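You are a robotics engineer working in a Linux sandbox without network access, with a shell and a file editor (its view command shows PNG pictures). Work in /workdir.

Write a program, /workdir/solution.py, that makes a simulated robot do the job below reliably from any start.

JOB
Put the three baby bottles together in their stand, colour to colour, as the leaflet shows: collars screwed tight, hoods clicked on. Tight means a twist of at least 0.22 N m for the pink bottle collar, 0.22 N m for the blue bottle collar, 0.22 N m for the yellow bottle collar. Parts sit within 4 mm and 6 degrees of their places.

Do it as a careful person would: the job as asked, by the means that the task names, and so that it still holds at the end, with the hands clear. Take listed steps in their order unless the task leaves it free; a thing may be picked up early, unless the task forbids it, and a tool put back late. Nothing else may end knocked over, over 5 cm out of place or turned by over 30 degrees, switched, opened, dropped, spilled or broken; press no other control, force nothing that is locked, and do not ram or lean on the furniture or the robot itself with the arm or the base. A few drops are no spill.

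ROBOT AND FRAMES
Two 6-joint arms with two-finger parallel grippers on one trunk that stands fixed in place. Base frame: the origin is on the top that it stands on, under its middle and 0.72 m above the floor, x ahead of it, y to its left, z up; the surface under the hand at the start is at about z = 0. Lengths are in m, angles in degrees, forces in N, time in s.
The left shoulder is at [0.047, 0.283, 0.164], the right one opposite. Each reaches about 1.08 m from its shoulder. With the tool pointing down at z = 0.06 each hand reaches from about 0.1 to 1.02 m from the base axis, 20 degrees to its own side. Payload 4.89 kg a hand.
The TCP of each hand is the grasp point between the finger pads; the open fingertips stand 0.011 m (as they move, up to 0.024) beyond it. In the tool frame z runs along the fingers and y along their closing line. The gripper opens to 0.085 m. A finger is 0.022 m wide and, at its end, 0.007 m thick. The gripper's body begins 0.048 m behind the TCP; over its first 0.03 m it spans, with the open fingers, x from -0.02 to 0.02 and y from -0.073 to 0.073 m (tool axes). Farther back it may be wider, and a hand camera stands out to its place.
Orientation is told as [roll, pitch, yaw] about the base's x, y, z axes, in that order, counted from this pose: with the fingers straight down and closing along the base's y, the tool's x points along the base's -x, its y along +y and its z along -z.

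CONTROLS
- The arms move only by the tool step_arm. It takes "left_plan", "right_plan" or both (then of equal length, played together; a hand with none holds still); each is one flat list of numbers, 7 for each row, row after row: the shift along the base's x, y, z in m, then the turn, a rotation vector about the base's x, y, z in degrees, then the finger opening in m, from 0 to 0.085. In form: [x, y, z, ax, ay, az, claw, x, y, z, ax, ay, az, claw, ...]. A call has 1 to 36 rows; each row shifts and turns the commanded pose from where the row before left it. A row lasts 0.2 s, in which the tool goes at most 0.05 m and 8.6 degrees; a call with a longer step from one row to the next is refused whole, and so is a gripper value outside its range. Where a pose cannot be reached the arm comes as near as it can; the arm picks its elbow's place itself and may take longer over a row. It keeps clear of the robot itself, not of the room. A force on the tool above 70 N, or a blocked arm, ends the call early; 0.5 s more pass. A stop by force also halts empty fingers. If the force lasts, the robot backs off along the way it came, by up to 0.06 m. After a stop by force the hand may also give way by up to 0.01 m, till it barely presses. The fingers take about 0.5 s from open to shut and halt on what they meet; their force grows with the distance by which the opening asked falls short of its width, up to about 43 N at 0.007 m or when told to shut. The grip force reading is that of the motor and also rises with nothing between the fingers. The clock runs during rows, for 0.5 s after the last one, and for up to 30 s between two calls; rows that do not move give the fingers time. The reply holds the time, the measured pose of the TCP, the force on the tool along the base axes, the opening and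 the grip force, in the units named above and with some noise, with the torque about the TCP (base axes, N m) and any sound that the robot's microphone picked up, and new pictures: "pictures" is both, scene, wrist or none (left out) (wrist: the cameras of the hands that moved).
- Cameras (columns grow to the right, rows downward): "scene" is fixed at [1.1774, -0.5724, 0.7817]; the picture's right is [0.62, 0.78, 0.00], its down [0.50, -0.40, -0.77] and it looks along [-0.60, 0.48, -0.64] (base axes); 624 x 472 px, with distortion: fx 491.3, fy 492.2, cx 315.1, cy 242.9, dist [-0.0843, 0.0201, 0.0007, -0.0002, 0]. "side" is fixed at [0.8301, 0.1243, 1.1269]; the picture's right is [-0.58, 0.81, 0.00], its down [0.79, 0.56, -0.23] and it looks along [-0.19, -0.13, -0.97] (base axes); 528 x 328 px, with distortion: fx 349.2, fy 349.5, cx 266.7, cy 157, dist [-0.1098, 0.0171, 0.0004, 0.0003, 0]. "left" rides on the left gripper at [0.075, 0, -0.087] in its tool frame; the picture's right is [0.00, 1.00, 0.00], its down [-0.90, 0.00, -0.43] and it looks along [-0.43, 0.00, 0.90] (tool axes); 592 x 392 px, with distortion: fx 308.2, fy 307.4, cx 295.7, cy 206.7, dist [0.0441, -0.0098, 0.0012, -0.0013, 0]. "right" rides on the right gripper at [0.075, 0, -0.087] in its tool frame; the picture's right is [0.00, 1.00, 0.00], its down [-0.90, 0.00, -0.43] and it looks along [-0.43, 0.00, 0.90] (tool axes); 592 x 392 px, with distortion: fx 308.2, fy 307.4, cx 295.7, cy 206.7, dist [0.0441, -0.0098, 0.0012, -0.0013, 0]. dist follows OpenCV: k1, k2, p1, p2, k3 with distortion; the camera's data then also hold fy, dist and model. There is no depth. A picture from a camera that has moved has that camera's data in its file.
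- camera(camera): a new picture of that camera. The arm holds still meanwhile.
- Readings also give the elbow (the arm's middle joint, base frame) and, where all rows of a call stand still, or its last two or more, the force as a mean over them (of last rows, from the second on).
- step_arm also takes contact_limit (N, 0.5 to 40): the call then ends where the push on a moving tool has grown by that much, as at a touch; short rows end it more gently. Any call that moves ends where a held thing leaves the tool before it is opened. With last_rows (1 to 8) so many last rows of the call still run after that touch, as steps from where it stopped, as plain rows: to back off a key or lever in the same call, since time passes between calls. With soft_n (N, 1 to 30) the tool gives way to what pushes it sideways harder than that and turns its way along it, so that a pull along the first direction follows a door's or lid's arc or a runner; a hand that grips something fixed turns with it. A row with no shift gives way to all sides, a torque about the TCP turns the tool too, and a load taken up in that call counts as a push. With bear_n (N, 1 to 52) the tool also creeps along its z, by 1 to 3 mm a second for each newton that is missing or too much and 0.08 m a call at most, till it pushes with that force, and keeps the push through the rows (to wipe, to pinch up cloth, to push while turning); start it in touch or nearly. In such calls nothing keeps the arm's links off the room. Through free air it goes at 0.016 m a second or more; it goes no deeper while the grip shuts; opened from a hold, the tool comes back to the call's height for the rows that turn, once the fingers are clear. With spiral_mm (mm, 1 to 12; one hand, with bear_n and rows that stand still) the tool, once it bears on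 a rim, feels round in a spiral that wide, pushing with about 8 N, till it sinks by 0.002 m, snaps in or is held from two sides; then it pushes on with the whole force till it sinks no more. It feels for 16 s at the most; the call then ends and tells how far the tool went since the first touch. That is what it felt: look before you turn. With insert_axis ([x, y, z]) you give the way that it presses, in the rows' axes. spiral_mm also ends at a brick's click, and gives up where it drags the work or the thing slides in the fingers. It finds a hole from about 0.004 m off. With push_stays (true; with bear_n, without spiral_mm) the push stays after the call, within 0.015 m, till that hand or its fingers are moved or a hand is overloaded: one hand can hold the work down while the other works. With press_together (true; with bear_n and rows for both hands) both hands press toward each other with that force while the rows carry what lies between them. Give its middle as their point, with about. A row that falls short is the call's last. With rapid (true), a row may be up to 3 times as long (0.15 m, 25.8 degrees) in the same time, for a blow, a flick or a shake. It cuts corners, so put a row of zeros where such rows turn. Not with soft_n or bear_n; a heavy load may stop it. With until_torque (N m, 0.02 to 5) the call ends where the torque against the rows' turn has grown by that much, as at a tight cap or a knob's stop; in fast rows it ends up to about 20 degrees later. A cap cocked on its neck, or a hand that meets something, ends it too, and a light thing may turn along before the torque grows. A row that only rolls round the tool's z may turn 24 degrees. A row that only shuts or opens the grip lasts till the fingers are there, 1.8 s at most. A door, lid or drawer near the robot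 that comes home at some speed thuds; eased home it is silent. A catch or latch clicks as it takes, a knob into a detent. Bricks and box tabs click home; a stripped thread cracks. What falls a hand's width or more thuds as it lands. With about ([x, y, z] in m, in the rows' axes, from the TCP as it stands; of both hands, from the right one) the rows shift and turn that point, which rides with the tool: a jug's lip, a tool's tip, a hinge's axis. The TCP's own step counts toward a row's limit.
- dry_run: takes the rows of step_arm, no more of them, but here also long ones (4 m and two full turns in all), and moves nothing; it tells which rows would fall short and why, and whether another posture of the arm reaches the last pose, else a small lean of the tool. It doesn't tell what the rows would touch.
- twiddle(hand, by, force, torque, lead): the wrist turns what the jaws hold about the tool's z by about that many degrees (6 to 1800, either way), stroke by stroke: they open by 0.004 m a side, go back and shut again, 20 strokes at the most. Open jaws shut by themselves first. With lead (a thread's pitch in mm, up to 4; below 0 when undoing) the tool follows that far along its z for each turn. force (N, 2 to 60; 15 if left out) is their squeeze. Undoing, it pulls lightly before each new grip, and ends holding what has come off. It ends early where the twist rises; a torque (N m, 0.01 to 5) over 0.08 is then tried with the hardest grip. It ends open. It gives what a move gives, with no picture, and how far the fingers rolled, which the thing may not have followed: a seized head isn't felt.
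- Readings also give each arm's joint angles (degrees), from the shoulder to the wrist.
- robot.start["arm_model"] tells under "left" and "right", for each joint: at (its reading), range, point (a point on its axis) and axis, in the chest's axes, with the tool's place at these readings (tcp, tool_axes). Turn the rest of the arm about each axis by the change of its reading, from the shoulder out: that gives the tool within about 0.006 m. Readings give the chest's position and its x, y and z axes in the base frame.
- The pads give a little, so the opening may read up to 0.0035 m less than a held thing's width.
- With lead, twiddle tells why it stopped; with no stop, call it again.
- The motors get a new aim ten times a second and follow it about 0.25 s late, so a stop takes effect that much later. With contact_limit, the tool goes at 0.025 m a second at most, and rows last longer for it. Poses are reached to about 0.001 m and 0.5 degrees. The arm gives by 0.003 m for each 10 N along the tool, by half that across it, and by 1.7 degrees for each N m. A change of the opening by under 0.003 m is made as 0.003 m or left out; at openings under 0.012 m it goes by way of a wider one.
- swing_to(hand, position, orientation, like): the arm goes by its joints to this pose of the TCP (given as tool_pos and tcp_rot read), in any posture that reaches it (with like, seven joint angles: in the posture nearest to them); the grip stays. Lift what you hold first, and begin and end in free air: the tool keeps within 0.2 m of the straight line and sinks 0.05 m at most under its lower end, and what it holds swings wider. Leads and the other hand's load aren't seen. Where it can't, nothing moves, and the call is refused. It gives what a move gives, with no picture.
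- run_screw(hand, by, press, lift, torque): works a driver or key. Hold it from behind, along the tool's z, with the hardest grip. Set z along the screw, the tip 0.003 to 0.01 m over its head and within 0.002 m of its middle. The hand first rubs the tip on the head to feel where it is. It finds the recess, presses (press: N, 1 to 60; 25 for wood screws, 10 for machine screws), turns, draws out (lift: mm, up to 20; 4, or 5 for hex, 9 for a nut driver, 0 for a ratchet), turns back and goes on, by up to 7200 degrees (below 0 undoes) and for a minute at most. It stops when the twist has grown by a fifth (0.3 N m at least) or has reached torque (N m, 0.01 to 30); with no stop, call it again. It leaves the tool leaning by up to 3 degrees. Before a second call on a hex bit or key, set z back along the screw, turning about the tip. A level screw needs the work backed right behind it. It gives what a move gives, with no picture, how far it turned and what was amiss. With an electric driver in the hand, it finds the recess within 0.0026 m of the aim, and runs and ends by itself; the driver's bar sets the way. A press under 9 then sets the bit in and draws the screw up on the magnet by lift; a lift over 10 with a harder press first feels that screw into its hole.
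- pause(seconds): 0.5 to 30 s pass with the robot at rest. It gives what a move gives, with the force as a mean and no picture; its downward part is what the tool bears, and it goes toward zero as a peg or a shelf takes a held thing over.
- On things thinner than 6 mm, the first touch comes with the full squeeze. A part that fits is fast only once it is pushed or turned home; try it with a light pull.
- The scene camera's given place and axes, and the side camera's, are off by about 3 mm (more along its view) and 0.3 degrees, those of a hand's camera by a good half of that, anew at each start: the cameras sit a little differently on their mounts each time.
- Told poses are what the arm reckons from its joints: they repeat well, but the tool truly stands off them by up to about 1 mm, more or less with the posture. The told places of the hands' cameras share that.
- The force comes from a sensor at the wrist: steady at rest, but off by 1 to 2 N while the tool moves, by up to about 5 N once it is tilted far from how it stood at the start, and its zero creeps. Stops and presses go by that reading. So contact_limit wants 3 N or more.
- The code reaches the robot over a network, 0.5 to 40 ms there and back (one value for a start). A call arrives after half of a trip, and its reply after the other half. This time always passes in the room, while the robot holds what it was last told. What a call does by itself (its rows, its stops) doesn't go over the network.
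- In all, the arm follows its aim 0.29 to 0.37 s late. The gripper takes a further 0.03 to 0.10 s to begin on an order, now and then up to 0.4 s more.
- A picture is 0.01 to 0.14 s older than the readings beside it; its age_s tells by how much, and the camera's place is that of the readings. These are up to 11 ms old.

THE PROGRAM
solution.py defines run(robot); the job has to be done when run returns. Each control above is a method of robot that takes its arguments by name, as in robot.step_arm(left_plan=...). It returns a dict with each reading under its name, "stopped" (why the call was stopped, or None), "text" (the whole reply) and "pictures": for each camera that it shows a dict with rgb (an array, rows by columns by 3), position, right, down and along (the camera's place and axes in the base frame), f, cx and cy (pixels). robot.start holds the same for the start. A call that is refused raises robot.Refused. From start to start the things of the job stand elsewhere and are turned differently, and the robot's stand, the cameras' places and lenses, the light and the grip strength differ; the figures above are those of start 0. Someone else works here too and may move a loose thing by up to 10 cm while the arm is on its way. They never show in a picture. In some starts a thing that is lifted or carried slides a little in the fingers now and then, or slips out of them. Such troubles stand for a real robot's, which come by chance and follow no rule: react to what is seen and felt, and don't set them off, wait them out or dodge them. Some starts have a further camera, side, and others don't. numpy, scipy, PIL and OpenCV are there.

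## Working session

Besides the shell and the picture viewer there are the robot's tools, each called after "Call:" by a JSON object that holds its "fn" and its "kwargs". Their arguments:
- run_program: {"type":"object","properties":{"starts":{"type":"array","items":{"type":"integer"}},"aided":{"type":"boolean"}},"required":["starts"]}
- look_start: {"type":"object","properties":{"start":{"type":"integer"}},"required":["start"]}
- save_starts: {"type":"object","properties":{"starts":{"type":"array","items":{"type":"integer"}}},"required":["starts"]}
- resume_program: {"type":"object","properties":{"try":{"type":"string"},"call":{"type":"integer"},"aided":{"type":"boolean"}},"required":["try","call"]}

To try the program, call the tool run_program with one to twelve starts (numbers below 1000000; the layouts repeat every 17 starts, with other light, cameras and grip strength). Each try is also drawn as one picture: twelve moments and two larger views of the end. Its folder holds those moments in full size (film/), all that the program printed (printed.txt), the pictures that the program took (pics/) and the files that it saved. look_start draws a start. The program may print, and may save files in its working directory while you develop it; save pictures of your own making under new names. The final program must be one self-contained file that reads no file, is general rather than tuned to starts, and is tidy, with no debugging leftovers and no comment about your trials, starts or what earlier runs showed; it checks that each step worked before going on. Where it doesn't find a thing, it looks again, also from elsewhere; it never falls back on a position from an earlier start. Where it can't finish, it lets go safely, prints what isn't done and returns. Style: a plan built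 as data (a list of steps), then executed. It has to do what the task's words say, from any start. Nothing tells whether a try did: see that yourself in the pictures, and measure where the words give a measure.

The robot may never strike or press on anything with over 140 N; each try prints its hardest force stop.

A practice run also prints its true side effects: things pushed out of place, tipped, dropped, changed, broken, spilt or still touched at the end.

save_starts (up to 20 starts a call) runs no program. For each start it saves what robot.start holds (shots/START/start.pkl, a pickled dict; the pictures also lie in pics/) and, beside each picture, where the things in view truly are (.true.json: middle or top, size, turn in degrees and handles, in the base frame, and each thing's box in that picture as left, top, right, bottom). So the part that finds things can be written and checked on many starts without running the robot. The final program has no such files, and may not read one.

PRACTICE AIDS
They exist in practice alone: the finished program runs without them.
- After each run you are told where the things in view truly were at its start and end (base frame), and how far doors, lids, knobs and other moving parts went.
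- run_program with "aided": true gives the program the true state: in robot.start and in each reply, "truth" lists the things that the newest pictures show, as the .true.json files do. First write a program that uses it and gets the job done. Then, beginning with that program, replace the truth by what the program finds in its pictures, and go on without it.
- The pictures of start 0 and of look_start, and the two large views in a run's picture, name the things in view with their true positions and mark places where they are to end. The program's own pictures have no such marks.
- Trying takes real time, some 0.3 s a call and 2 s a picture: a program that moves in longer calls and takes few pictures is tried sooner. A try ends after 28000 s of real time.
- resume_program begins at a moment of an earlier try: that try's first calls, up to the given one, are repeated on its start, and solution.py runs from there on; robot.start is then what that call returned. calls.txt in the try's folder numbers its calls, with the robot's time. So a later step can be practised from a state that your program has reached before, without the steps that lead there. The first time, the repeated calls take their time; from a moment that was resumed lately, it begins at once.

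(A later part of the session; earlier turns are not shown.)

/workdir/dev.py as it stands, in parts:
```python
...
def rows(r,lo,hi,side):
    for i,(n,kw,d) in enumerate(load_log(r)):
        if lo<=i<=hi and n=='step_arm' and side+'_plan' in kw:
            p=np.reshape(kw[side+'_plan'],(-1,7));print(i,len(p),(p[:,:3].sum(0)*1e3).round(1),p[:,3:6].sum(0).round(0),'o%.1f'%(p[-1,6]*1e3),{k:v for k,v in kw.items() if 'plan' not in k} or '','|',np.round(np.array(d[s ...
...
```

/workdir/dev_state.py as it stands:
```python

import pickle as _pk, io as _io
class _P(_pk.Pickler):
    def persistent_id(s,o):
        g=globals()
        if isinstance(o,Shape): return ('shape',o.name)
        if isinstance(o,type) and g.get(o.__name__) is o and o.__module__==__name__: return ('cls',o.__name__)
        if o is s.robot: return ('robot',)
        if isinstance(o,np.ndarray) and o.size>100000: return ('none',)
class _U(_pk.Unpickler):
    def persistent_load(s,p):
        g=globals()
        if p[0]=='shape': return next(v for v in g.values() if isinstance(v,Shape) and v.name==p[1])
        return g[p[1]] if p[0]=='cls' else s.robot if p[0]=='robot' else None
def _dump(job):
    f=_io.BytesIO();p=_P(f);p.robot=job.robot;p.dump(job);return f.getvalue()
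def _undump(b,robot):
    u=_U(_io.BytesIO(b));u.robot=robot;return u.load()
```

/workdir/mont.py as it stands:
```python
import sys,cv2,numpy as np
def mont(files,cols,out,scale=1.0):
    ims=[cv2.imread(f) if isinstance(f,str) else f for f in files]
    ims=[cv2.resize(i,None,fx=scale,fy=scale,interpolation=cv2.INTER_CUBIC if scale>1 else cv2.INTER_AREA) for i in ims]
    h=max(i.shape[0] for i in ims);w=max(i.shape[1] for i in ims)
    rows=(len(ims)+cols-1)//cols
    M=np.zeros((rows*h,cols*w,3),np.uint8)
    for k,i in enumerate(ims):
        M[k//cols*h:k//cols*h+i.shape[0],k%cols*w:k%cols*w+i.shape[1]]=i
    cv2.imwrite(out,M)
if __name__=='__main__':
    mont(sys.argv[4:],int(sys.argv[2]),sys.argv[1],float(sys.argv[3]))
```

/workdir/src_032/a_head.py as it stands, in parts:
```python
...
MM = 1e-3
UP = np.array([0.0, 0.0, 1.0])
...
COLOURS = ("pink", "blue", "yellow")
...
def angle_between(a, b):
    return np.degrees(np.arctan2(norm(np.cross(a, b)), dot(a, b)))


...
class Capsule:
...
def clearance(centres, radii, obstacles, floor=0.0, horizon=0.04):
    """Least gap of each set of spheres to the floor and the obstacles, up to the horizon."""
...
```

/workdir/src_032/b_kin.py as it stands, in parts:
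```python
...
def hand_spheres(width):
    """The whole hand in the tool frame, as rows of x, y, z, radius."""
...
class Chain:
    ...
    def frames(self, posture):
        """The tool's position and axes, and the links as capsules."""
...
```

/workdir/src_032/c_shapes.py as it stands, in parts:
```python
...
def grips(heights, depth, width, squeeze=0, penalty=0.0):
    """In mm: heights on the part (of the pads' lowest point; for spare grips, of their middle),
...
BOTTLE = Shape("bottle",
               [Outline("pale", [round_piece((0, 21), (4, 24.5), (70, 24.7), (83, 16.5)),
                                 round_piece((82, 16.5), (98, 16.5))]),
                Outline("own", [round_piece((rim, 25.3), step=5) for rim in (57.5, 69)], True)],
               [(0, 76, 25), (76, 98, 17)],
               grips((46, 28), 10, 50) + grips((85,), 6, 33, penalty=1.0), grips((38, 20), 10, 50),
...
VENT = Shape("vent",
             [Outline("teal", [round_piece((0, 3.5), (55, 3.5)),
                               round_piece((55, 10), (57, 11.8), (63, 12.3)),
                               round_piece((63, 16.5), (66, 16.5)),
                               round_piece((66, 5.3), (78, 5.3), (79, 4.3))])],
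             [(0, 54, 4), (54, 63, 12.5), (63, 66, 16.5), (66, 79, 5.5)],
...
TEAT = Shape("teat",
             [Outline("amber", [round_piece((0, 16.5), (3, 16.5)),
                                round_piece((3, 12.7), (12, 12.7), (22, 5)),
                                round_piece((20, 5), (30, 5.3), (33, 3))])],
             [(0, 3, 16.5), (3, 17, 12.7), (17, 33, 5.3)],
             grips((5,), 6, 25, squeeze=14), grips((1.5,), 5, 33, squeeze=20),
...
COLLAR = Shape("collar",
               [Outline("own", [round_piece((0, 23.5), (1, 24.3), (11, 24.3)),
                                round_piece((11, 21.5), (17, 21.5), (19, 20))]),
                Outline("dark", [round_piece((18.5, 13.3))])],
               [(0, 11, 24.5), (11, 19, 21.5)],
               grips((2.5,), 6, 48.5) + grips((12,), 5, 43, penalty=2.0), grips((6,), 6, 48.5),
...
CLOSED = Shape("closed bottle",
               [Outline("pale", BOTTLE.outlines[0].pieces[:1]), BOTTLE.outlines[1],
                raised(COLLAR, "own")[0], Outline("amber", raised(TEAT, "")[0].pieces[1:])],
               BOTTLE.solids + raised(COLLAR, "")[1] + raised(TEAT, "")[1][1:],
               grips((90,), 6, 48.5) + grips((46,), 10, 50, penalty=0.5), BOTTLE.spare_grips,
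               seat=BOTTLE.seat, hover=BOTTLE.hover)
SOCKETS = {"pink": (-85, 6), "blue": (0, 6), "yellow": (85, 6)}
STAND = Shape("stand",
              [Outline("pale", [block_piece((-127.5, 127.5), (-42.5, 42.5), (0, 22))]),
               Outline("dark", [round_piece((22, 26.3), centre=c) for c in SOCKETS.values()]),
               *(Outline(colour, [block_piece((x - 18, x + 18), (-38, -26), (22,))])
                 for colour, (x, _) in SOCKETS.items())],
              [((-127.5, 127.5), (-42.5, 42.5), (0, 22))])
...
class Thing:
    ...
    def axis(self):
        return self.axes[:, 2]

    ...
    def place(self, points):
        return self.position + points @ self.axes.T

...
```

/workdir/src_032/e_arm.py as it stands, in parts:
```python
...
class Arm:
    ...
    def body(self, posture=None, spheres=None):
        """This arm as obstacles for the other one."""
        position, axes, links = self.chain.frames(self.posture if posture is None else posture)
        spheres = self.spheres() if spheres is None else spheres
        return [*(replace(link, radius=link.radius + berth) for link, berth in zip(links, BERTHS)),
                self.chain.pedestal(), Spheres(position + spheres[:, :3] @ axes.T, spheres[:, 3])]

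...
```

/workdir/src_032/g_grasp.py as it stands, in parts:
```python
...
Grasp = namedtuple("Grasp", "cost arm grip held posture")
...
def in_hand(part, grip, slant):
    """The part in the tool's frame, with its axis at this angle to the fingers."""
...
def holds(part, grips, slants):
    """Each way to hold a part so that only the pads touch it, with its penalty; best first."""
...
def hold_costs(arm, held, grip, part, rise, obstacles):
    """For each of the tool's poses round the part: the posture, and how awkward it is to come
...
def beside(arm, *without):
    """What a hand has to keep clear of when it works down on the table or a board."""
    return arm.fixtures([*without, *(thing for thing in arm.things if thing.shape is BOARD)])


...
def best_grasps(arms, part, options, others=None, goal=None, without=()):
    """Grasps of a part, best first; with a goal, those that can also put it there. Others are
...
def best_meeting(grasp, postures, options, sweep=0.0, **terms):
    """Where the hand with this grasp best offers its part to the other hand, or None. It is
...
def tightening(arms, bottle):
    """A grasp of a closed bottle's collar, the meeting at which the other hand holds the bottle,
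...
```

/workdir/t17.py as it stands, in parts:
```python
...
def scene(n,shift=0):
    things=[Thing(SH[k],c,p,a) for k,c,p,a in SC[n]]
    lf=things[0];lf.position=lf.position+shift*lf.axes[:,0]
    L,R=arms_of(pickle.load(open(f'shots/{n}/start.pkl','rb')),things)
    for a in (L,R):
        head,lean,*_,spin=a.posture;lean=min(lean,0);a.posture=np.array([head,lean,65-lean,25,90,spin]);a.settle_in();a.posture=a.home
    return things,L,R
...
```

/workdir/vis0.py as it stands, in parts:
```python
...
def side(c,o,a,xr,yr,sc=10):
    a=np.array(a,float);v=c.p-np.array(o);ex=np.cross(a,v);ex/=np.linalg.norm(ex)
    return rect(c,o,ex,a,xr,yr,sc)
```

```bash
cd /workdir && cat t17.py; cat mkscenes.py | head -60; cat dev.py | head -150; cat mk.sh build.py; nproc
```

```text
from t11 import *
SC=pickle.load(open('v/scenes.pkl','rb'))
def scene(n,shift=0):
    things=[Thing(SH[k],c,p,a) for k,c,p,a in SC[n]]
    lf=things[0];lf.position=lf.position+shift*lf.axes[:,0]
    L,R=arms_of(pickle.load(open(f'shots/{n}/start.pkl','rb')),things)
    for a in (L,R):
        head,lean,*_,spin=a.posture;lean=min(lean,0);a.posture=np.array([head,lean,65-lean,25,90,spin]);a.settle_in();a.posture=a.home
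    return things,L,R
def trial(n):
    things,L,R=scene(n);st=[t for t in things if t.shape is STAND][0];out=[];stacks={c:[] for c in COLOURS};lf=things[0];p0=lf.position.copy();cur=0;worst=0
    def put(s):
        lf.position=p0+s*MM*lf.axes[:,0]
        for a in (L,R): a.settle_in();a.posture=a.home
    for sh in (BOTTLE,VENT,TEAT,COLLAR,HOOD):
        for i,c in enumerate(COLOURS):
            goal=Thing(sh,c,st.place(MM*np.array([*SOCKETS[c],0]))+sh.seat*UP,np.eye(3))
            ps=[t for t in things if t.shape is sh and t.colour in('',c) and not hasattr(t,'placed')]
            for s,p in itertools.product([cur]+[s for s in (35,-35,0) if s!=cur],ps):
                if s!=cur or p is ps[0]: put(s)
                t0=time.time();g,m=fetching((L,R),p,goal) or ([],None);worst=max(worst,time.time()-t0)
                if g: break
            tag=f'{sh.name[0]}{p.tilt:.0f}@{p.centre[0]:.2f},{p.centre[1]:.2f}'
            if not g: out.append(tag+':NONE');put(cur)
            elif m or s!=cur or g[0].cost>7: out.append(tag+(f':shift{s}' if s!=cur else '')+(':over' if m else '')+f':{g[0].cost:.1f}');cur=s
            things.remove(p);goal.placed=1;things.append(goal);stacks[c].append(goal)
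            if sh is COLLAR:
                for t in stacks[c]: things.remove(t)
                b=replace(stacks[c][0],shape=CLOSED);things.append(b)
                try: t0=time.time();g,m,lifted=tightening((L,R),b);out.append(f'[{g.arm.side[0]}{"^"*lifted}{m.grasps[0].cost:.1f}]');worst=max(worst,time.time()-t0)
                except Trouble: out.append('[NOTEAM]')
    return out+[f'worst {worst:.0f}s']
if __name__=='__main__':
  for n in map(int,sys.argv[1:]): print(n,' '.join(trial(n)),flush=True)
from t11 import *
LF=pickle.load(open('v/leaflets.pkl','rb'));known={start_of(r)%17:r for r in RUNS};out={}
for n in range(17):
    tr=truth(n);old=[Thing(SH[k],c,p,a) for k,c,p,a in pickle.load(open(f'v/{known[n]}.pkl','rb'))] if n in known else []
    vs=[]
    for m in (n,n+17,n+34):
        s=pickle.load(open(f'shots/{m}/start.pkl','rb'));l,r=arms_of(s,[])
        vs+=[l.view(p,{'left':l.mount,'right':r.mount}.get(k,np.zeros(6))) for k,p in s['pictures'].items()]
    things=[Thing(LEAFLET,'',*LF[n])]
    boards=[t for t in old if t.shape is BOARD] or find_boards(Volume(vs,0.004,(0.01,)),vs)
    things+=boards
    for t in tr:
        c=np.array(t['centre']);w=t['name'].split()
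        if t['name']=='bottle stand':
            things.append(Thing(STAND,'',c*[1,1,0],turn(t['yaw']*UP)));continue
        sh=VENT if w[0]=='vent' else SH[w[-1]];col=w[0] if w[0] in COLOURS else ''
        p=Thing(sh,col,np.zeros(3),np.eye(3));p=p.moved(c-p.centre)
        if t['tilt']>3:
            o=[o for o in old if o.shape is sh and norm(o.centre-c)<0.006 and abs(o.tilt-t['tilt'])<8]
            near=nearest_views(p,vs,8)
            f=o[0] if o else max((refit(p.moved(np.zeros(3),turn(y*UP)@turn([0,t['tilt'],0])),near,Leeway((.003,.003,.002,15,15,15)),reaches=(0.008,0.005,0.003)) for y in range(0,360,30)),key=lambda f:f.support)
            p=p.moved(np.zeros(3),turn(np.degrees(np.arctan2(f.axis[1],f.axis[0]))*UP)@turn([0,t['tilt'],0]))
        things.append(p)
    vents=np.mean([t.centre for t in things if t.shape in(VENT,BOTTLE,TEAT)],axis=0)
    b=min(boards,key=lambda b:norm(b.position-vents));sg=np.sign(b.axes[0,0])
    things+=[Thing(POST,'',b.place(np.array([0.004*sg,k*0.083,0.01])),np.eye(3)) for k in(-1,0,1)]
    print(n,[(b.position[:2].round(2).tolist(),round(float(b.support),2)) for b in boards],end='; ')
    out[n]=[(t.shape.name,t.colour,t.position,t.axes) for t in things]
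pickle.dump(out,open('v/scenes.pkl','wb'))
"""dev helpers: exec'd source + replay of logged runs"""
import build,pickle,time,sys,json,glob,os
exec(compile(build.source(['/workdir/dev_state.py']),'src','exec'))
from mont import mont
np.set_printoptions(precision=4,suppress=True,linewidth=160)
def rundir(r): return r if os.path.isdir(r) else f'/workdir/runs/{r}' if os.path.isdir(f'/workdir/runs/{r}') else sorted(glob.glob(f'/workdir/runs/{r}*'))[-1]
def load_log(r):
    d=rundir(r);calls=pickle.load(open(d+'/log.pkl','rb'))
    files={}
    for f in sorted(glob.glob(d+'/pics/*.png'),key=lambda f:int(os.path.basename(f).split('_')[0])): files.setdefault(f[:-4].split('_')[-1],[]).append(f)
    for c in calls:
        for k,p in c[2]['pictures'].items(): p['file']=files[k].pop(0) if files.get(k) else None
    return calls
def withrgb(d):
    d=dict(d);d['pictures']={k:dict(p,rgb=cv2.imread(p['file'])[...,::-1].copy()) for k,p in d['pictures'].items()};return d
class End(BaseException): pass
class Replay:
    class Refused(Exception): pass
    def __init__(s,r,stop=10**9): s.calls=load_log(r);s.start=withrgb(s.calls[0][2]);s.i=0;s.stop=stop
    def __getattr__(s,name):
        def call(**kw):
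            s.i+=1
            if s.i>=min(len(s.calls),s.stop): raise End('end of log')
            n,k,d=s.calls[s.i]
            if n!=name or set(k)!=set(kw): raise End(f'diverged at {s.i}: {name}{list(kw)} vs {n}{list(k)}')
            return withrgb(d)
        return call
def arms_of(start,things):
    class R: pass
    r=R();r.start=start
    L,Rr=Arm(r,'left',things),Arm(r,'right',things);L.other,Rr.other=Rr,L
    return L,Rr
def views_of(r,things=None,upto=10**9):
    calls=load_log(r);L,Rr=arms_of(calls[0][2],[] if things is None else things);out=[]
    for i,(n,kw,d) in enumerate(calls[:upto]):
        if 'left_tool_pos' in d: L.read(d);Rr.read(d)
        for k,p in withrgb(d)['pictures'].items():
            v=L.view(p,{'left':L.mount,'right':Rr.mount}.get(k,np.zeros(6)));v.name=k;v.call=i;v.file=p['file'];out.append(v)
    return out,L,Rr
def truth(n):
    out={}
    for f in glob.glob(f'/workdir/shots/{n%17}/pics/*.true.json'):
        for t in json.load(open(f))['things']: out[t['name'],tuple(t['centre'])]=t
    return list(out.values())
def draw(view,things,col=(0,255,0),scale=1,mask=True):
    im=np.clip(view.rgb,0,255).astype(np.uint8)[...,::-1].copy()
    if mask: im[view.hidden_from<9]=im[view.hidden_from<9]//2+np.array([60,0,0],np.uint8)
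    if scale!=1: im=cv2.resize(im,None,fx=scale,fy=scale,interpolation=cv2.INTER_CUBIC)
    for t in things:
        if t is None: continue
        for o in t.outlines():
            for p in view.project(view.trace(o)[0]):
                x,y=np.round((p+0.5)*scale-0.5).astype(int);im[max(y,0):max(y+1+(scale>2),0),max(x,0):max(x+1+(scale>2),0)]=col
    return im
def crop(view,things,at,size=0.07,px=300,**kw):
    c=view.project(at);h=size*view.focal[0]/view.local(at)[2];sc=px/(2*h)
    M=np.array([[sc,0,px/2-sc*c[0]],[0,sc,px/2-sc*c[1]]])
    im=np.clip(view.rgb,0,255).astype(np.uint8)[...,::-1].copy();im[view.hidden_from<9]=im[view.hidden_from<9]//2+np.array([60,0,0],np.uint8)
    im=cv2.warpAffine(im,M,(px,px),flags=cv2.INTER_CUBIC)
    for t,col in zip(things,[(0,255,0),(255,0,255),(0,0,255)]*9):
        for o in t.outlines():
            for p in view.project(view.trace(o)[0]):
                x,y=np.round(M@[*p,1]).astype(int);im[max(y,0):max(y+1,0),max(x,0):max(x+2,0)]=col
    return im
RUNS=['016_start17','016_start18','016_start19','016_start21','016_start24','016_start25','016_start30','016_start33','015_start11']
def surveyed(r):
    things=[];vs,L,Rr=views_of(r,things,upto=60)
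    lf=find_leaflet(vs[:7]);st=find_stand(vs[:7]);st=replace(st,position=st.position*[1,1,0]);things+=[lf,st]
    for a in (L,Rr):
        mine=[v for v in vs[7:] if v.name==a.side][:4]
        if mine: st2=refit(st,mine,Leeway((.03,.03,.0003,.1,.1,15)),calibrate=True,reaches=(0.015,0.01,0.006,0.004,0.003,0.002,0.0015))
    m=L.mount.copy(),Rr.mount.copy()
    vs=[v for v in vs if v.name in ('left','right')]
    for v in vs: v.follow_mount();v.screens=[lf.obstacles()[0]]
    things[:]=[refit(lf,vs,LEANING),st2]
    return vs,things,L,Rr
def start_of(r): return int(r.split('start')[-1].split('_')[0])
ALL=[(s,c if s in (BOTTLE,COLLAR,HOOD) else '') for s in (BOTTLE,VENT,TEAT,COLLAR,HOOD) for c in COLOURS]
def match(p,tr):
    name={'bottle':p.colour+' feeding bottle','vent':'vent tube','teat':'bottle teat','collar':p.colour+' bottle collar','hood':p.colour+' bottle hood','stand':'bottle stand'}[p.shape.name]
    return min((t for t in tr if t['name']==name),key=lambda t:norm(t['centre']-p.centre))

def restore(r,call,stop=10**9):
    """the job as it was at the start of the step that began at this call, on a replaying robot"""
    rb=Replay(r,stop);rb.i=call
    return _undump(open(f'{rundir(r)}/state{call:04d}.pkl','rb').read(),rb)
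def frames_at(f,*a):
    """run till the replay ends; returns {function name: locals}"""
    try: f(*a);print('returned')
    except (End,Trouble) as e:
        print('ended:',repr(e));tb=e.__traceback__;out={}
        while tb: out[tb.tb_frame.f_code.co_name]=tb.tb_frame.f_locals;tb=tb.tb_next
        return out
def th(t): return f'{t} {np.round(t.position*1e3,1).tolist()} t{t.tilt:.1f} s{t.support:.2f}'
def sheet(ims,name,cols=4):
    ims=list(ims);h=max(i.shape[0] for i in ims);w=max(i.shape[1] for i in ims);rows=-(-len(ims)//cols)
    out=np.zeros((rows*h,min(cols,len(ims))*w,3),np.uint8)
    for k,i in enumerate(ims): out[k//cols*h:k//cols*h+i.shape[0],k%cols*w:k%cols*w+i.shape[1]]=i
    cv2.imwrite('/workdir/v/'+name+'.png',out)
def pics(r,lo,hi):
    """(call, name, picture) of a stretch of calls"""
    return [(i,k,withrgb(c[2])['pictures'][k]) for i,c in enumerate(load_log(r)) if lo<=i<=hi for k in c[2]['pictures']]
def show(r,lo,hi,name='a',cols=3,scale=0.75,at=None,size=0.07,px=300):
    ims=[]
    for i,k,p in pics(r,lo,hi):
        if at is None: im=cv2.resize(p['rgb'][...,::-1],None,fx=scale,fy=scale,interpolation=cv2.INTER_AREA)
        else: im=crop(View(p,np.zeros(6)),[],np.array(at),size,px)
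        cv2.putText(im,f'{i} {k}',(4,14),0,0.5,(0,255,0),1);ims.append(im)
    sheet(ims,name,cols)
def rows(r,lo,hi,side):
    for i,(n,kw,d) in enumerate(load_log(r)):
        if lo<=i<=hi and n=='step_arm' and side+'_plan' in kw:
            p=np.reshape(kw[side+'_plan'],(-1,7));print(i,len(p),(p[:,:3].sum(0)*1e3).round(1),p[:,3:6].sum(0).round(0),'o%.1f'%(p[-1,6]*1e3),{k:v for k,v in kw.items() if 'plan' not in k} or '','|',np.round(np.array(d[side+'_tool_pos'])*1e3,1),'F',np.round(d[side+'_ft_force'],1),'T',np.round(d[side+'_wrist_torque'],2),'w%.1f'%(d[side+'_gripper_width']*1e3),d[side+'_gripper_force'],(d['stopped'] or '')[:60],[l for l in d['text'].split('\n') if 'heard' in l] or '')
import functools
@functools.lru_cache(4)
def cached_log(r): return load_log(r)
def job_at(r,call):
    """state of the step running at this call, with the arms as they were then"""
    f=max(f for f in glob.glob(rundir(r)+'/state*.pkl') if int(f[-8:-4])<=call)
    job=_undump(open(f,'rb').read(),None if 0 else object());set_arms(job,r,call);return job
def set_arms(job,r,call):
    d=next(c[2] for c in cached_log(r)[call::-1] if 'left_tool_pos' in c[2])
    for a in job.arms: a.read(d)
def view_at(job,r,call):
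    set_arms(job,r,call);(k,p),=withrgb(cached_log(r)[call][2])['pictures'].items();arm=job.arms[k=='right'];v=arm.view(p,arm.mount);v.name=k;return v
NAMES={'bottle':'%s feeding bottle','vent':'vent tube','teat':'bottle teat','collar':'%s bottle collar','hood':'%s bottle hood','stand':'bottle stand','closed bottle':'%s feeding bottle'}
def true_at(r,call,thing):
    n=NAMES[thing.shape.name];n=n%thing.colour if '%' in n else n
    c=thing.place(np.array([0,0,.049])) if thing.shape is CLOSED else thing.centre
    ts=[t for t in cached_log(r)[call][2]['truth'] if t['name']==n]
    t=min(ts,key=lambda t:norm(t['centre']-c),default=None)
    return t and ((c-t['centre'])*1e3,t['tilt'],np.array(t['centre']))
python3 build.py dev_state.py dev_trace.py "$@" dev_log.py && python3 -c "import solution"
"""build.py [tail files...] -> solution.py ; with dev tail the robot's replies are logged"""
import sys,glob
def source(extra=()):
    return '\n'.join(open(f).read() for f in sorted(glob.glob('/workdir/src/*.py'))+list(extra))
if __name__=='__main__':
    open('/workdir/solution.py','w').write(source(sys.argv[1:]))
2
```

```bash
cd /workdir && cat > t40.py <<'EOF'
from t17 import *
def collar_stage(n,colour,shift=0):
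    things,L,R=scene(n,shift);st=[t for t in things if t.shape is STAND][0];k=COLOURS.index(colour)
    things[:]=[t for t in things if t.shape not in (BOTTLE,VENT,TEAT) and not (t.shape is COLLAR and COLOURS.index(t.colour)<=k)]
    for i,c in enumerate(COLOURS):
        p=st.place(MM*np.array([*SOCKETS[c],0]))
        if i<=k:
            t=Thing(CLOSED,c,p+CLOSED.seat*UP,np.eye(3));things.append(t)
            if i==k: b=t
        else: things+=[Thing(sh,c,p+sh.seat*UP,np.eye(3)) for sh in (BOTTLE,VENT,TEAT)]
    return things,L,R,b,st
if __name__=='__main__':
  for n in map(int,sys.argv[1:]):
    out=[]
    for c in COLOURS:
        things,L,R,b,st=collar_stage(n,c)
        t0=time.time();r=tightening((L,R),b)
        out.append('NONE' if r is None else f'[{r[0].arm.side[0]}{"^"*r[2]}{r[1].grasps[0].cost:.1f}]')
        # the holder alone
        for a in (L,R):
            g=best_grasps([a],b,holds(b,CLOSED.spare_grips[:2],(70,80,60,90)),others=[Capsule(np.array([9,9,9.]),np.array([9,9,9.1]),.01)],without=[b])
            out.append(f'{a.side[0]}:{g[0].cost:.1f}' if g else a.side[0]+':-')
    print(n,st.position[:2].round(2),round(np.degrees(np.arctan2(st.axes[1,0],st.axes[0,0]))),' '.join(out),flush=True)
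EOF
(python3 t40.py 0 1 2 3 4 5 6 7 8 > /tmp/a.txt &  python3 t40.py 9 10 11 12 13 14 15 16 > /tmp/b.txt; wait); cat /tmp/a.txt /tmp/b.txt
```

```text
0 [0.47 0.02] 161 [l2.4] l:- r:2.4 [l^0.8] l:5.4 r:2.8 [l^0.8] l:3.4 r:2.6
1 [ 0.46 -0.02] 87 [l^1.1] l:2.8 r:- [l^0.8] l:- r:- [r2.4] l:2.4 r:3.0
2 [0.47 0.03] 161 [l2.4] l:5.5 r:2.4 [l^0.7] l:5.5 r:2.8 [r2.7] l:2.4 r:2.5
3 [ 0.47 -0.03] -65 [r3.3] l:2.7 r:2.7 [r3.3] l:3.3 r:- [l^0.8] l:4.7 r:-
4 [ 0.42 -0.12] 71 [l^0.7] l:- r:- [l^0.7] l:- r:- [r2.4] l:2.4 r:2.4
5 [ 0.44 -0.03] 82 [l3.1] l:4.0 r:2.8 [l^0.7] l:- r:- [r2.3] l:2.3 r:2.8
6 [0.44 0.  ] 75 [l2.4] l:2.8 r:2.4 [l3.3] l:- r:3.3 [l2.5] l:- r:2.5
7 [0.44 0.03] 98 [r2.5] l:2.5 r:- [r2.5] l:2.5 r:- [r2.4] l:2.4 r:3.1
8 [ 0.47 -0.02] 90 [l^0.7] l:2.8 r:- [r2.5] l:2.5 r:- [r2.4] l:2.4 r:2.8
9 [ 0.47 -0.1 ] 173 [l2.4] l:- r:2.4 [l3.6] l:- r:2.5 [l^0.7] l:2.8 r:2.5
10 [ 0.46 -0.02] 92 [l2.4] l:2.7 r:2.4 [l^0.8] l:- r:- [l^0.8] l:- r:2.9
11 [0.38 0.06] 140 [l2.4] l:2.4 r:2.4 [l^0.8] l:- r:2.8 [l^1.2] l:- r:2.8
12 [ 0.47 -0.02] 90 [l2.4] l:2.8 r:2.4 [l^0.7] l:- r:- [l^0.8] l:3.1 r:3.1
13 [0.39 0.08] 45 [l2.4] l:2.4 r:2.4 [l3.3] l:- r:3.3 [l2.5] l:- r:2.5
14 [ 0.48 -0.02] 11 [l3.0] l:2.5 r:2.5 [l^0.8] l:- r:2.5 [l2.4] l:- r:2.4
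15 [ 0.47 -0.08] -170 [l2.4] l:- r:2.4 [l^0.8] l:- r:2.6 [l2.5] l:2.8 r:2.5
16 [0.43 0.08] 84 [l2.4] l:2.5 r:2.4 [l2.9] l:- r:2.9 [l2.9] l:- r:2.9
```

```bash
cd /workdir && cat > t41.py <<'EOF'
from t40 import *
FAR=[Capsule(np.array([9,9,9.]),np.array([9,9,9.1]),.01)]
for n in map(int,sys.argv[1:]):
    for c in COLOURS:
        things,L,R,b,st=collar_stage(n,c)
        r=tightening((L,R),b)
        if r and not r[2]: continue
        out=[]
        for sl in (80,70,60,50,40,30):
            s=''
            for a in (L,R):
                opts=list(holds(b,grips((38,48,30),10,50)[:],(sl,)));
                opts=list(holds(b,CLOSED.spare_grips,(sl,)))
                g=best_grasps([a],b,opts,others=FAR,without=[b])
                s+=f'{a.side[0]}{g[0].cost:.1f}' if g else a.side[0]+'-'
            out.append(f'{sl}({len(opts)}):{s}')
        print(n,c,' '.join(out),flush=True)
EOF
(python3 t41.py 0 1 2 3 4 5 6 7 8 > /tmp/a.txt &  python3 t41.py 9 10 11 12 13 14 15 16 > /tmp/b.txt; wait); cat /tmp/a.txt /tmp/b.txt
```

```text
0 blue 80(8):l-r- 70(8):l-r- 60(8):l5.2r2.6 50(8):l3.7r3.8 40(4):l5.2r5.2 30(0):l-r-
0 yellow 80(8):l-r- 70(8):l5.6r2.6 60(8):l3.2r2.6 50(8):l2.3r2.5 40(4):l2.1r2.3 30(0):l-r-
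1 pink 80(8):l-r- 70(8):l-r- 60(8):l2.6r- 50(8):l2.5r- 40(4):l2.3r2.6 30(0):l-r-
1 blue 80(8):l-r- 70(8):l-r- 60(8):l-r- 50(8):l4.9r- 40(4):l-r- 30(0):l-r-
2 blue 80(8):l-r- 70(8):l5.6r- 60(8):l5.2r2.5 50(8):l3.7r3.7 40(4):l5.1r5.2 30(0):l-r-
3 yellow 80(8):l-r- 70(8):l-r- 60(8):l4.5r- 50(8):l2.5r- 40(4):l2.3r2.1 30(0):l-r-
4 pink 80(8):l-r- 70(8):l-r- 60(8):l-r- 50(8):l-r- 40(4):l-r- 30(0):l-r-
4 blue 80(8):l-r- 70(8):l-r- 60(8):l-r- 50(8):l-r- 40(4):l-r- 30(0):l-r-
5 blue 80(8):l-r- 70(8):l-r- 60(8):l-r- 50(8):l-r- 40(4):l5.5r5.5 30(0):l-r-
8 pink 80(8):l-r- 70(8):l-r- 60(8):l2.6r- 50(8):l2.5r- 40(4):l2.3r2.1 30(0):l-r-
9 yellow 80(8):l-r- 70(8):l-r2.5 60(8):l2.5r2.5 50(8):l2.4r2.5 40(4):l2.2r2.2 30(0):l-r-
10 blue 80(8):l-r- 70(8):l-r- 60(8):l-r- 50(8):l-r4.3 40(4):l-r5.6 30(0):l-r-
10 yellow 80(8):l-r- 70(8):l-r4.2 60(8):l-r2.6 50(8):l-r2.5 40(4):l2.3r2.3 30(0):l-r-
11 blue 80(8):l-r- 70(8):l-r- 60(8):l-r2.6 50(8):l3.2r3.4 40(4):l4.8r5.0 30(0):l-r-
11 yellow 80(8):l-r- 70(8):l-r- 60(8):l-r2.6 50(8):l2.3r2.5 40(4):l2.1r2.3 30(0):l-r-
12 blue 80(8):l-r- 70(8):l-r- 60(8):l-r- 50(8):l-r- 40(4):l4.9r4.8 30(0):l-r-
12 yellow 80(8):l-r- 70(8):l-r- 60(8):l2.8r2.9 50(8):l2.4r2.4 40(4):l2.1r2.2 30(0):l-r-
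14 blue 80(8):l-r- 70(8):l-r2.5 60(8):l-r2.5 50(8):l3.7r3.7 40(4):l5.2r5.2 30(0):l-r-
15 blue 80(8):l-r- 70(8):l-r6.0 60(8):l-r2.4 50(8):l3.3r3.2 40(4):l4.9r4.8 30(0):l-r-
```

```bash
cd /workdir && cat > t42.py <<'EOF'
from t40 import *
FAR=[Capsule(np.array([9,9,9.]),np.array([9,9,9.1]),.01)]
def team(arms,b,slants,sweep,tw_slants=(0,)):
    grip=CLOSED.grips[0];best=[]
    side=list(holds(b,CLOSED.spare_grips,slants))
    for arm in arms:
      if not best_grasps([arm.other],b,side,others=FAR,without=[b]): best.append(arm.side[0]+'h-');continue
      held=in_hand(b,grip,0)
      postures,costs=hold_costs(arm,held,grip,b,0,beside(arm,b)+arm.other.body(arm.other.home))
      good=np.flatnonzero(costs<4)
      res=[]
      for k in good:
        m=best_meeting(Grasp(costs[k],arm,grip,held,postures[k]),[postures[k]],side,sweep,without=[b])
        if m: res.append((round(m.grasps[0].cost,1),round(costs[k],1),round(angle_between(m.grasps[0].held.axis,-UP))))
      best.append(f'{arm.side[0]}({len(good)}){min(res) if res else "-"}x{len(res)}')
    return ' '.join(best)
for n in map(int,sys.argv[1:]):
    for c in COLOURS:
        things,L,R,b,st=collar_stage(n,c)
        r=tightening((L,R),b)
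        if r and not r[2]: continue
        print(n,c,team((L,R),b,(70,60,55,50,45),36),'|',team((L,R),b,(70,60,55,50,45),20),flush=True)
EOF
(timeout 550 python3 t42.py 0 1 2 3 4 5 6 7 8 > /tmp/a.txt &  timeout 550 python3 t42.py 9 10 11 12 13 14 15 16 > /tmp/b.txt; wait); cat /tmp/a.txt /tmp/b.txt | sed 's/np.float64//g'
```

```text
0 blue l(34)((5.4), (0.0), 60)x16 r(34)-x0 | l(34)((5.4), (0.0), 60)x18 r(34)-x0
0 yellow l(34)-x0 r(35)((5.0), (0.0), 50)x7 | l(34)-x0 r(35)((5.0), (0.0), 50)x13
1 pink lh- r(34)-x0 | lh- r(34)-x0
1 blue lh- r(34)((8.0), (0.0), 50)x5 | lh- r(34)((8.0), (0.0), 50)x8
9 yellow l(34)((4.7), (0.0), 70)x14 r(34)((5.0), (0.0), 50)x14 | l(34)((4.7), (0.0), 70)x18 r(34)((5.0), (0.0), 50)x17
10 blue l(34)((7.5), (0.0), 50)x5 rh- | l(34)((7.5), (0.0), 50)x8 rh-
10 yellow l(34)-x0 rh- | l(34)-x0 rh-
```

```bash
cd /workdir && cat > t43.py <<'EOF'
from t40 import *
FAR=[Capsule(np.array([9,9,9.]),np.array([9,9,9.1]),.01)]
def why(n,c,hs):
    things,L,R,b,st=collar_stage(n,c);holder=(L,R)[hs=='r'];tw=holder.other
    grip=CLOSED.grips[0];held=in_hand(b,grip,0)
    postures,costs=hold_costs(tw,held,grip,b,0,beside(tw,b)+holder.body(holder.home))
    wide=np.vstack([hand_spheres(grip.width),hand_spheres(grip.opening)])
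    for sl in (70,60,50):
      gs=best_grasps([holder],b,holds(b,CLOSED.spare_grips[:2],(sl,)),others=FAR,without=[b])
      for g in gs[:2]:
        sp=np.vstack([hand_spheres(g.grip.width),hand_spheres(g.grip.opening)]);pos,ax,links=holder.chain.frames(g.posture)
        print(n,c,hs,'slant',sl,'cost %.1f'%g.cost,'axis',g.held.axis.round(2),'z',ax[:,2].round(2),g.posture.round())
        best=[]
        for k in np.flatnonzero(costs<4)[::3]:
            body=tw.body(postures[k],wide)
            gp=[holder.chain.clearance(g.posture[None],sp,[o],floor=-1)[0] for o in body]
            best.append(f'{postures[k][5]:.0f}:{min(gp)*1e3:.0f}@{np.argmin(gp)}')
        print('   ',' '.join(best))
for a in sys.argv[1:]:
    n,c,h=a.split(',');why(int(n),c,h)
EOF
python3 t43.py 0,yellow,r 0,blue,r 1,pink,l 10,yellow,r 11,yellow,r 14,blue,r
```

```text
0 yellow r slant 70 cost 2.6 axis [ 0.94  0.   -0.34] z [ 0.16 -0.93 -0.34] [ 57.  56.  62.  64. 130. -18.]
    -33:-62@6 -63:-62@6 -93:-62@6 -123:-62@6 -153:-62@6 157:-62@6 127:-62@6 97:-62@6 67:-62@6 37:-62@6 7:-62@6 -23:-62@6
0 yellow r slant 70 cost 4.1 axis [ 0.94  0.   -0.34] z [ 0.16 -0.93 -0.34] [ 57.  56.  62.  64. 130. -18.]
    -33:-62@6 -63:-62@6 -93:-62@6 -123:-62@6 -153:-62@6 157:-62@6 127:-62@6 97:-62@6 67:-62@6 37:-62@6 7:-62@6 -23:-62@6
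0 yellow r slant 60 cost 2.6 axis [ 0.87  0.   -0.5 ] z [ 0.15 -0.85 -0.5 ] [ 56.  49.  70.  51. 127. -26.]
    -33:-70@6 -63:-70@6 -93:-70@6 -123:-70@6 -153:-70@6 157:-70@6 127:-70@6 97:-70@6 67:-70@6 37:-70@6 7:-70@6 -23:-70@6
0 yellow r slant 60 cost 2.6 axis [ 0.87  0.   -0.5 ] z [-0.   -0.87 -0.5 ] [ 54.  52.  64.  54. 121. -20.]
    -33:-78@6 -63:-78@6 -93:-78@6 -123:-78@6 -153:-78@6 157:-78@6 127:-78@6 97:-78@6 67:-78@6 37:-78@6 7:-78@6 -23:-78@6
0 yellow r slant 50 cost 2.5 axis [ 0.77  0.   -0.64] z [-0.13 -0.75 -0.64] [ 51.  48.  68.  46. 112. -20.]
    -33:-50@6 -63:-50@6 -93:-50@6 -123:-50@6 -153:-50@6 157:-50@6 127:-50@6 97:-50@6 67:-50@6 37:-50@6 7:-50@6 -23:-50@6
0 yellow r slant 50 cost 2.5 axis [ 0.77  0.   -0.64] z [ 0.38 -0.66 -0.64] [ 58.  38.  90.  29. 133. -50.]
    -33:-79@6 -63:-79@6 -93:-79@6 -123:-79@6 -153:-79@6 157:-79@6 127:-79@6 97:-79@6 67:-79@6 37:-79@6 7:-79@6 -23:-79@6
0 blue r slant 60 cost 2.6 axis [ 0.87  0.   -0.5 ] z [ 0.3   0.81 -0.5 ] [ 15.  40. 134. -45.  45. 144.]
    -31:-21@8 -61:-2@8 -91:5@8 -121:6@8 -151:-7@8 159:-29@8 129:-7@8 99:-2@8 69:-4@8 39:-2@8 9:-21@8 -21:-29@8
0 blue r slant 60 cost 4.0 axis [ 0.87  0.   -0.5 ] z [ 0.3   0.81 -0.5 ] [ 15.  40. 134. -45.  45. 144.]
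    -31:-21@8 -61:-2@8 -91:5@8 -121:6@8 -151:-7@8 159:-29@8 129:-7@8 99:-2@8 69:-4@8 39:-2@8 9:-21@8 -21:-29@8
0 blue r slant 50 cost 3.8 axis [ 0.77  0.   -0.64] z [ 0.26  0.72 -0.64] [ 18.  32. 133. -36.  53. 140.]
    -31:-24@8 -61:-19@8 -91:-12@8 -121:-14@8 -151:-22@8 159:-26@8 129:-22@8 99:-14@8 69:-12@8 39:-19@8 9:-24@8 -21:-26@8
0 blue r slant 50 cost 3.8 axis [ 0.77  0.   -0.64] z [-0.26 -0.72 -0.64] [ 42.  52.  60.  47. 111. -19.]
    -31:-45@6 -61:-45@6 -91:-45@6 -121:-45@6 -151:-45@6 159:-45@6 129:-45@6 99:-45@6 69:-45@6 39:-45@6 9:-45@6 -21:-45@6
1 pink l slant 60 cost 2.6 axis [ 0.87  0.   -0.5 ] z [ 0.3   0.81 -0.5 ] [-57.  56.  58.  46.  46.  34.]
    24:-48@6 -6:-48@6 -36:-49@8 -66:-67@8 -96:-48@6 -126:-48@6 -156:-48@6 154:-48@6 124:-53@8 94:-49@8 64:-48@6 34:-48@6
1 pink l slant 60 cost 4.1 axis [ 0.87  0.   -0.5 ] z [ 0.3   0.81 -0.5 ] [-57.  56.  58.  46.  46.  34.]
    24:-48@6 -6:-48@6 -36:-49@8 -66:-67@8 -96:-48@6 -126:-48@6 -156:-48@6 154:-48@6 124:-53@8 94:-49@8 64:-48@6 34:-48@6
1 pink l slant 50 cost 2.5 axis [ 0.77  0.   -0.64] z [ 0.59  0.49 -0.64] [-58.  42.  89.   9.  41.  78.]
    24:-64@8 -6:-24@8 -36:-37@8 -66:-34@8 -96:-26@8 -126:-40@8 -156:-37@8 154:-33@8 124:-37@8 94:-24@8 64:-62@8 34:-76@8
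1 pink l slant 50 cost 2.5 axis [ 0.77  0.   -0.64] z [ 0.49  0.59 -0.64] [-57.  44.  82.  20.  43.  64.]
    24:-68@8 -6:-53@6 -36:-53@6 -66:-53@6 -96:-53@6 -126:-56@8 -156:-64@8 154:-53@6 124:-53@6 94:-53@6 64:-53@6 34:-67@8
10 yellow r slant 70 cost 4.2 axis [ 0.94  0.   -0.34] z [ 0.32 -0.88 -0.34] [ 56.  59.  57.  58. 139. -25.]
    -27:-32@6 -57:-32@6 -87:-32@6 -117:-32@6 -147:-33@8 163:-32@6 133:-32@6 103:-32@6 73:-66@8 43:-55@8 13:-32@6 -17:-32@6
10 yellow r slant 70 cost 5.7 axis [ 0.94  0.   -0.34] z [ 0.32 -0.88 -0.34] [ 56.  59.  57.  58. 139. -25.]
    -27:-32@6 -57:-32@6 -87:-32@6 -117:-32@6 -147:-33@8 163:-32@6 133:-32@6 103:-32@6 73:-66@8 43:-55@8 13:-32@6 -17:-32@6
10 yellow r slant 60 cost 2.6 axis [ 0.87  0.   -0.5 ] z [ 0.3  -0.81 -0.5 ] [ 55.  52.  65.  45. 135. -35.]
    -27:-45@6 -57:-45@6 -87:-45@6 -117:-56@8 -147:-49@8 163:-45@6 133:-45@6 103:-45@6 73:-63@8 43:-61@8 13:-45@6 -17:-45@6
10 yellow r slant 60 cost 4.1 axis [ 0.87  0.   -0.5 ] z [ 0.3  -0.81 -0.5 ] [ 55.  52.  65.  45. 135. -35.]
    -27:-45@6 -57:-45@6 -87:-45@6 -117:-56@8 -147:-49@8 163:-45@6 133:-45@6 103:-45@6 73:-63@8 43:-61@8 13:-45@6 -17:-45@6
10 yellow r slant 50 cost 2.5 axis [ 0.77  0.   -0.64] z [ 0.49 -0.59 -0.64] [ 56.  41.  88.  18. 137. -66.]
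    -27:-69@8 -57:-55@8 -87:-48@6 -117:-48@6 -147:-48@6 163:-59@8 133:-59@8 103:-48@6 73:-48@6 43:-48@6 13:-48@6 -17:-64@8
10 yellow r slant 50 cost 2.5 axis [ 0.77  0.   -0.64] z [ 0.59 -0.49 -0.64] [ 56.  39.  95.   8. 140. -80.]
    -27:-62@8 -57:-72@8 -87:-33@8 -117:-32@8 -147:-35@8 163:-28@8 133:-36@8 103:-27@8 73:-26@8 43:-35@8 13:-25@8 -17:-49@8
11 yellow r slant 60 cost 2.6 axis [ 0.87  0.   -0.5 ] z [-0.15 -0.85 -0.5 ] [ 59.  59.  50.  58. 108. -11.]
    -31:-32@6 -61:-32@6 -91:-32@6 -121:-32@6 -151:-32@6 159:-32@6 129:-32@6 99:-32@6 69:-32@6 39:-32@6 9:-32@6 -21:-32@6
11 yellow r slant 60 cost 2.6 axis [ 0.87  0.   -0.5 ] z [-0.56 -0.66 -0.5 ] [51. 60. 49. 60. 89.  1.]
    -31:-7@8 -61:-2@8 -91:-4@8 -121:-2@8 -151:-21@8 159:-13@8 129:2@8 99:4@8 69:2@8 39:-13@8 9:-26@8 -21:-13@8
11 yellow r slant 50 cost 2.5 axis [ 0.77  0.   -0.64] z [-0.38 -0.66 -0.64] [54. 53. 58. 50. 95. -4.]
    -31:-24@8 -61:-17@8 -91:-13@8 -121:-17@8 -151:-24@8 159:-24@8 129:-19@8 99:-12@8 69:-14@8 39:-22@8 9:-26@8 -21:-24@8
11 yellow r slant 50 cost 2.5 axis [ 0.77  0.   -0.64] z [-0.26 -0.72 -0.64] [ 56.  52.  59.  49. 100.  -9.]
    -31:-31@4 -61:-31@4 -91:-31@4 -121:-31@4 -151:-31@4 159:-31@4 129:-31@4 99:-31@4 69:-31@4 39:-31@4 9:-31@4 -21:-31@4
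14 blue r slant 70 cost 2.5 axis [ 0.94  0.   -0.34] z [ 0.16 -0.93 -0.34] [ 49.  53.  68.  60. 137. -23.]
    -34:-40@6 -64:-40@6 -94:-40@6 -124:-40@6 -154:-40@6 156:-40@6 126:-40@6 96:-43@8 66:-63@8 36:-40@6 6:-40@6 -24:-40@6
14 blue r slant 70 cost 4.0 axis [ 0.94  0.   -0.34] z [ 0.16 -0.93 -0.34] [ 49.  53.  68.  60. 137. -23.]
    -34:-40@6 -64:-40@6 -94:-40@6 -124:-40@6 -154:-40@6 156:-40@6 126:-40@6 96:-43@8 66:-63@8 36:-40@6 6:-40@6 -24:-40@6
14 blue r slant 60 cost 2.5 axis [ 0.87  0.   -0.5 ] z [-0.15  0.85 -0.5 ] [  7.  29. 126.   6.  30.  83.]
    -34:-29@8 -64:-21@8 -94:-2@8 -124:5@8 -154:6@8 156:-21@8 126:-29@8 96:-7@8 66:-2@8 36:-4@8 6:-2@8 -24:-21@8
14 blue r slant 60 cost 2.6 axis [ 0.87  0.   -0.5 ] z [ 0.15 -0.85 -0.5 ] [ 48.  47.  75.  47. 133. -33.]
    -34:-50@6 -64:-50@6 -94:-50@6 -124:-50@6 -154:-50@6 156:-50@6 126:-50@6 96:-50@6 66:-67@8 36:-50@6 6:-50@6 -24:-50@6
14 blue r slant 50 cost 3.7 axis [ 0.77  0.   -0.64] z [-0.13  0.75 -0.64] [ 10.  26. 125.   0.  40.  89.]
    -34:-26@8 -64:-24@8 -94:-19@8 -124:-12@8 -154:-14@8 156:-24@8 126:-26@8 96:-22@8 66:-14@8 36:-12@8 6:-19@8 -24:-24@8
14 blue r slant 50 cost 3.8 axis [ 0.77  0.   -0.64] z [ 0.13 -0.75 -0.64] [ 46.  42.  82.  35. 128. -41.]
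    -34:-76@6 -64:-76@6 -94:-76@6 -124:-76@6 -154:-76@6 156:-76@6 126:-76@6 96:-76@6 66:-76@6 36:-76@6 6:-76@6 -24:-76@6
```

```bash
cd /workdir && cat dev_trace.py; sed -n 1,200p runs/032_start33/trace.txt | awk -F'[][]' '$2>=95 && $2<=135' | cut -c1-220
```

```text
import time as _time
_T=[];_DEPTH=[0]
def _say(*a): _T.append(' '.join(str(x) for x in a));open('trace.txt','a').write(_T[-1]+'\n')
def _wrap(cls,name,show=None):
    f=cls.__dict__[name];static=isinstance(f,staticmethod);f=f.__func__ if static else f
    def g(*a,**k):
        _say(f'[{len(_CALLS[0].calls)-1}] > {name}',*[x.side if isinstance(x,Arm) else x.name if isinstance(x,Shape) else x for x in a[0 if static else 1:] if isinstance(x,(str,Thing,Arm,Shape))])
        if name in ('put','screw','tighten','press') and _DEPTH[0]==0: open(f'state{len(_CALLS[0].calls)-1:04d}.pkl','wb').write(_dump(a[0]))
        _DEPTH[0]+=1
        try: r=f(*a,**k)
        except Trouble as e: _say(f'[{len(_CALLS[0].calls)-1}] !! {name}',e);raise
        finally: _DEPTH[0]-=1
        if show: _say('    =',show(r,*a))
        return r
    g.__name__=name;setattr(cls,name,staticmethod(g) if static else g);return g
def _th(t): return f'{t} {np.round(t.position*1e3,1).tolist()} t{t.tilt:.1f} s{t.support:.2f}'
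_CALLS=[None]
for _n in ('survey',): _wrap(Table,_n,lambda r,s,*a:'; '.join(_th(t) for t in s.things))
_wrap(Table,'inspect',lambda r,*a:_th(r[0]));_wrap(Table,'push',lambda r,s,*a:a[-1].round(3));_wrap(Table,'push_free');_wrap(Table,'refit_leaflet',lambda r,s,*a:_th(s.leaflet))
_wrap(Table,'check_stack',lambda r,s,c,*a:([str(t) for t in s.stacks[c]],[_th(t) for t in s.askew.values()]))
_wrap(Job,'grasp',lambda r,s,g,p,*a:(r.side,round(r.width,4),'slant',round(angle_between(g[0].held.axis,-UP)),'h%.0f cost%.1f'%(g[0].grip.height*1e3,g[0].cost),_th(p)))
for _n in ('meet','align','set_down','let_go','recover'): _wrap(Job,_n)
_wrap(Job,'lower',lambda r,arm,goal:'%s %.1f'%(r,(arm.load().position-goal.position)[2]*1e3));_wrap(Job,'twist',lambda r,*a:r)
_new={getattr(Job,_n):_wrap(Job,_n) for _n in ('put','screw','tighten','press')}
PLAN=[s._replace(action=_new[s.action]) for s in PLAN]
_fit=fit
def fit(guesses,*a,**k):
    r=_fit(guesses,*a,**k)
    import sys
    fr=sys._getframe(1)
    while fr.f_code.co_name in ('refit','settle'): fr=fr.f_back
    if fr.f_code.co_name in ('approach','align','deliver','screw','refit_load','refit_stacked','follow_stand','check_stack','get_bearings'): _say('      fit',fr.f_code.co_name,len(a[1]),' | '.join(_th(t)+f' d{np.round((t.centre-g.centre)*1e3,1).tolist()}' for t,g in zip(r,guesses)))
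    return r
_run0=run
def run(robot):
    _CALLS[0]=robot;t=_time.process_time();_run0(robot);_say('cpu',_time.process_time()-t)
[97] > lower left yellow bottle
[103] > put vent pink
[103] > inspect vent right
[108] > grasp vent
[112] !! grasp the fingers met something on their way to the vent
[112] !! put the fingers met something on their way to the vent
[112] > recover vent pink
[112] > let_go
[116] > check_stack pink vent
[122] > put vent blue
[122] > inspect vent left
[126] > grasp vent
[133] > align left blue
```

```bash
cd /workdir && awk -F'[][]' '$2>=115 && $2<=150' runs/032_start34/trace.txt | cut -c1-220; python3 -c "
from dev import *
rows('032_start33',106,114,'left');rows('032_start33',106,114,'right');print();rows('032_start34',127,135,'left');rows('032_start34',127,135,'right')"
```

```text
[115] > align right pink
[119] > lower right vent
[125] > put vent blue
[125] > inspect vent right
[129] > grasp vent
[133] !! grasp the fingers met something on their way to the vent
[133] !! put the fingers met something on their way to the vent
[133] > recover vent blue
[133] > let_go
[137] > check_stack blue vent
[143] > put vent yellow
[143] > inspect vent right
[148] > grasp vent
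113 2 [0. 0. 0.] [0. 0. 0.] o68.0  | [337.  400.6 455.6] F [0.1 0.  0.6] T [0.01 0.01 0.02] w68.7 0.0  
107 13 [41.9 23.7  0. ] [-3.  5. 90.] o85.0  | [ 483.6 -124.8  161.2] F [-1.4  1.3 -0.3] T [-0.21 -0.19  0.05] w85.3 0.1  
109 25 [-26.8 -91.8 -91.8] [   1.   89. -168.] o29.0  | [ 456.8 -217.    69. ] F [1.7 2.4 3.9] T [-0.74  0.08  0.19] w29.3 0.2  
111 2 [ 0.4 16.1 -9.8] [-0. -0. -0.] o29.0  | [ 456.7 -200.5   59.8] F [1.8 1.9 3.7] T [-0.68  0.08  0.2 ] w29.3 0.2  
112 11 [  1.2  35.9 -21.7] [-0. -0.  0.] o29.0 {'contact_limit': 6} | [ 458.1 -170.3   41.8] F [1.9 2.5 4.8] T [-0.67  0.09  0.19] w29.3 0.0 stopped in row 11 (right hand): the force on the tool change 
114 2 [0. 0. 0.] [0. 0. 0.] o29.0  | [ 458.  -170.5   41.8] F [1.9 2.4 5.1] T [-0.7  0.1  0.2] w29.3 0.1  

134 2 [0. 0. 0.] [0. 0. 0.] o85.0  | [290.6 265.2 456.3] F [-0.4 -0.5  0. ] T [ 0.06 -0.05 -0.01] w85.2 0.1  
128 11 [ 37.6 -15.6   0.1] [  1.   3. -75.] o85.0  | [ 599.3 -211.4  165.8] F [ 0.1 -0.2 -0.3] T [ 0.    0.03 -0.03] w85.2 0.0  
130 8 [ 37.1 -80.  -84.3] [ 36.  16. -38.] o29.0  | [ 636.8 -291.3   81.4] F [ 1.  -2.   1.7] T [ 0.03 -0.03 -0.04] w28.5 0.1  
132 2 [ -7.   11.2 -13.6] [-0. -0.  0.] o29.0  | [ 629.6 -279.8   68.2] F [ 0.8 -2.4  1.7] T [ 0.08 -0.06 -0.07] w28.5 0.0  
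133 11 [-15.2  26.6 -28.8] [-0. -0. -0.] o29.0 {'contact_limit': 6} | [ 616.  -256.5   42.8] F [ 0.4 -0.9  1.7] T [ 0.03 -0.05 -0.03] w28.5 0.2 stopped in row 11 (right hand): the force on the tool change 
135 2 [0. 0. 0.] [0. 0. 0.] o29.0  | [ 616.1 -256.6   42.8] F [ 0.6 -1.1  1.1] T [ 0.02 -0.03 -0.03] w28.5 0.1  
```

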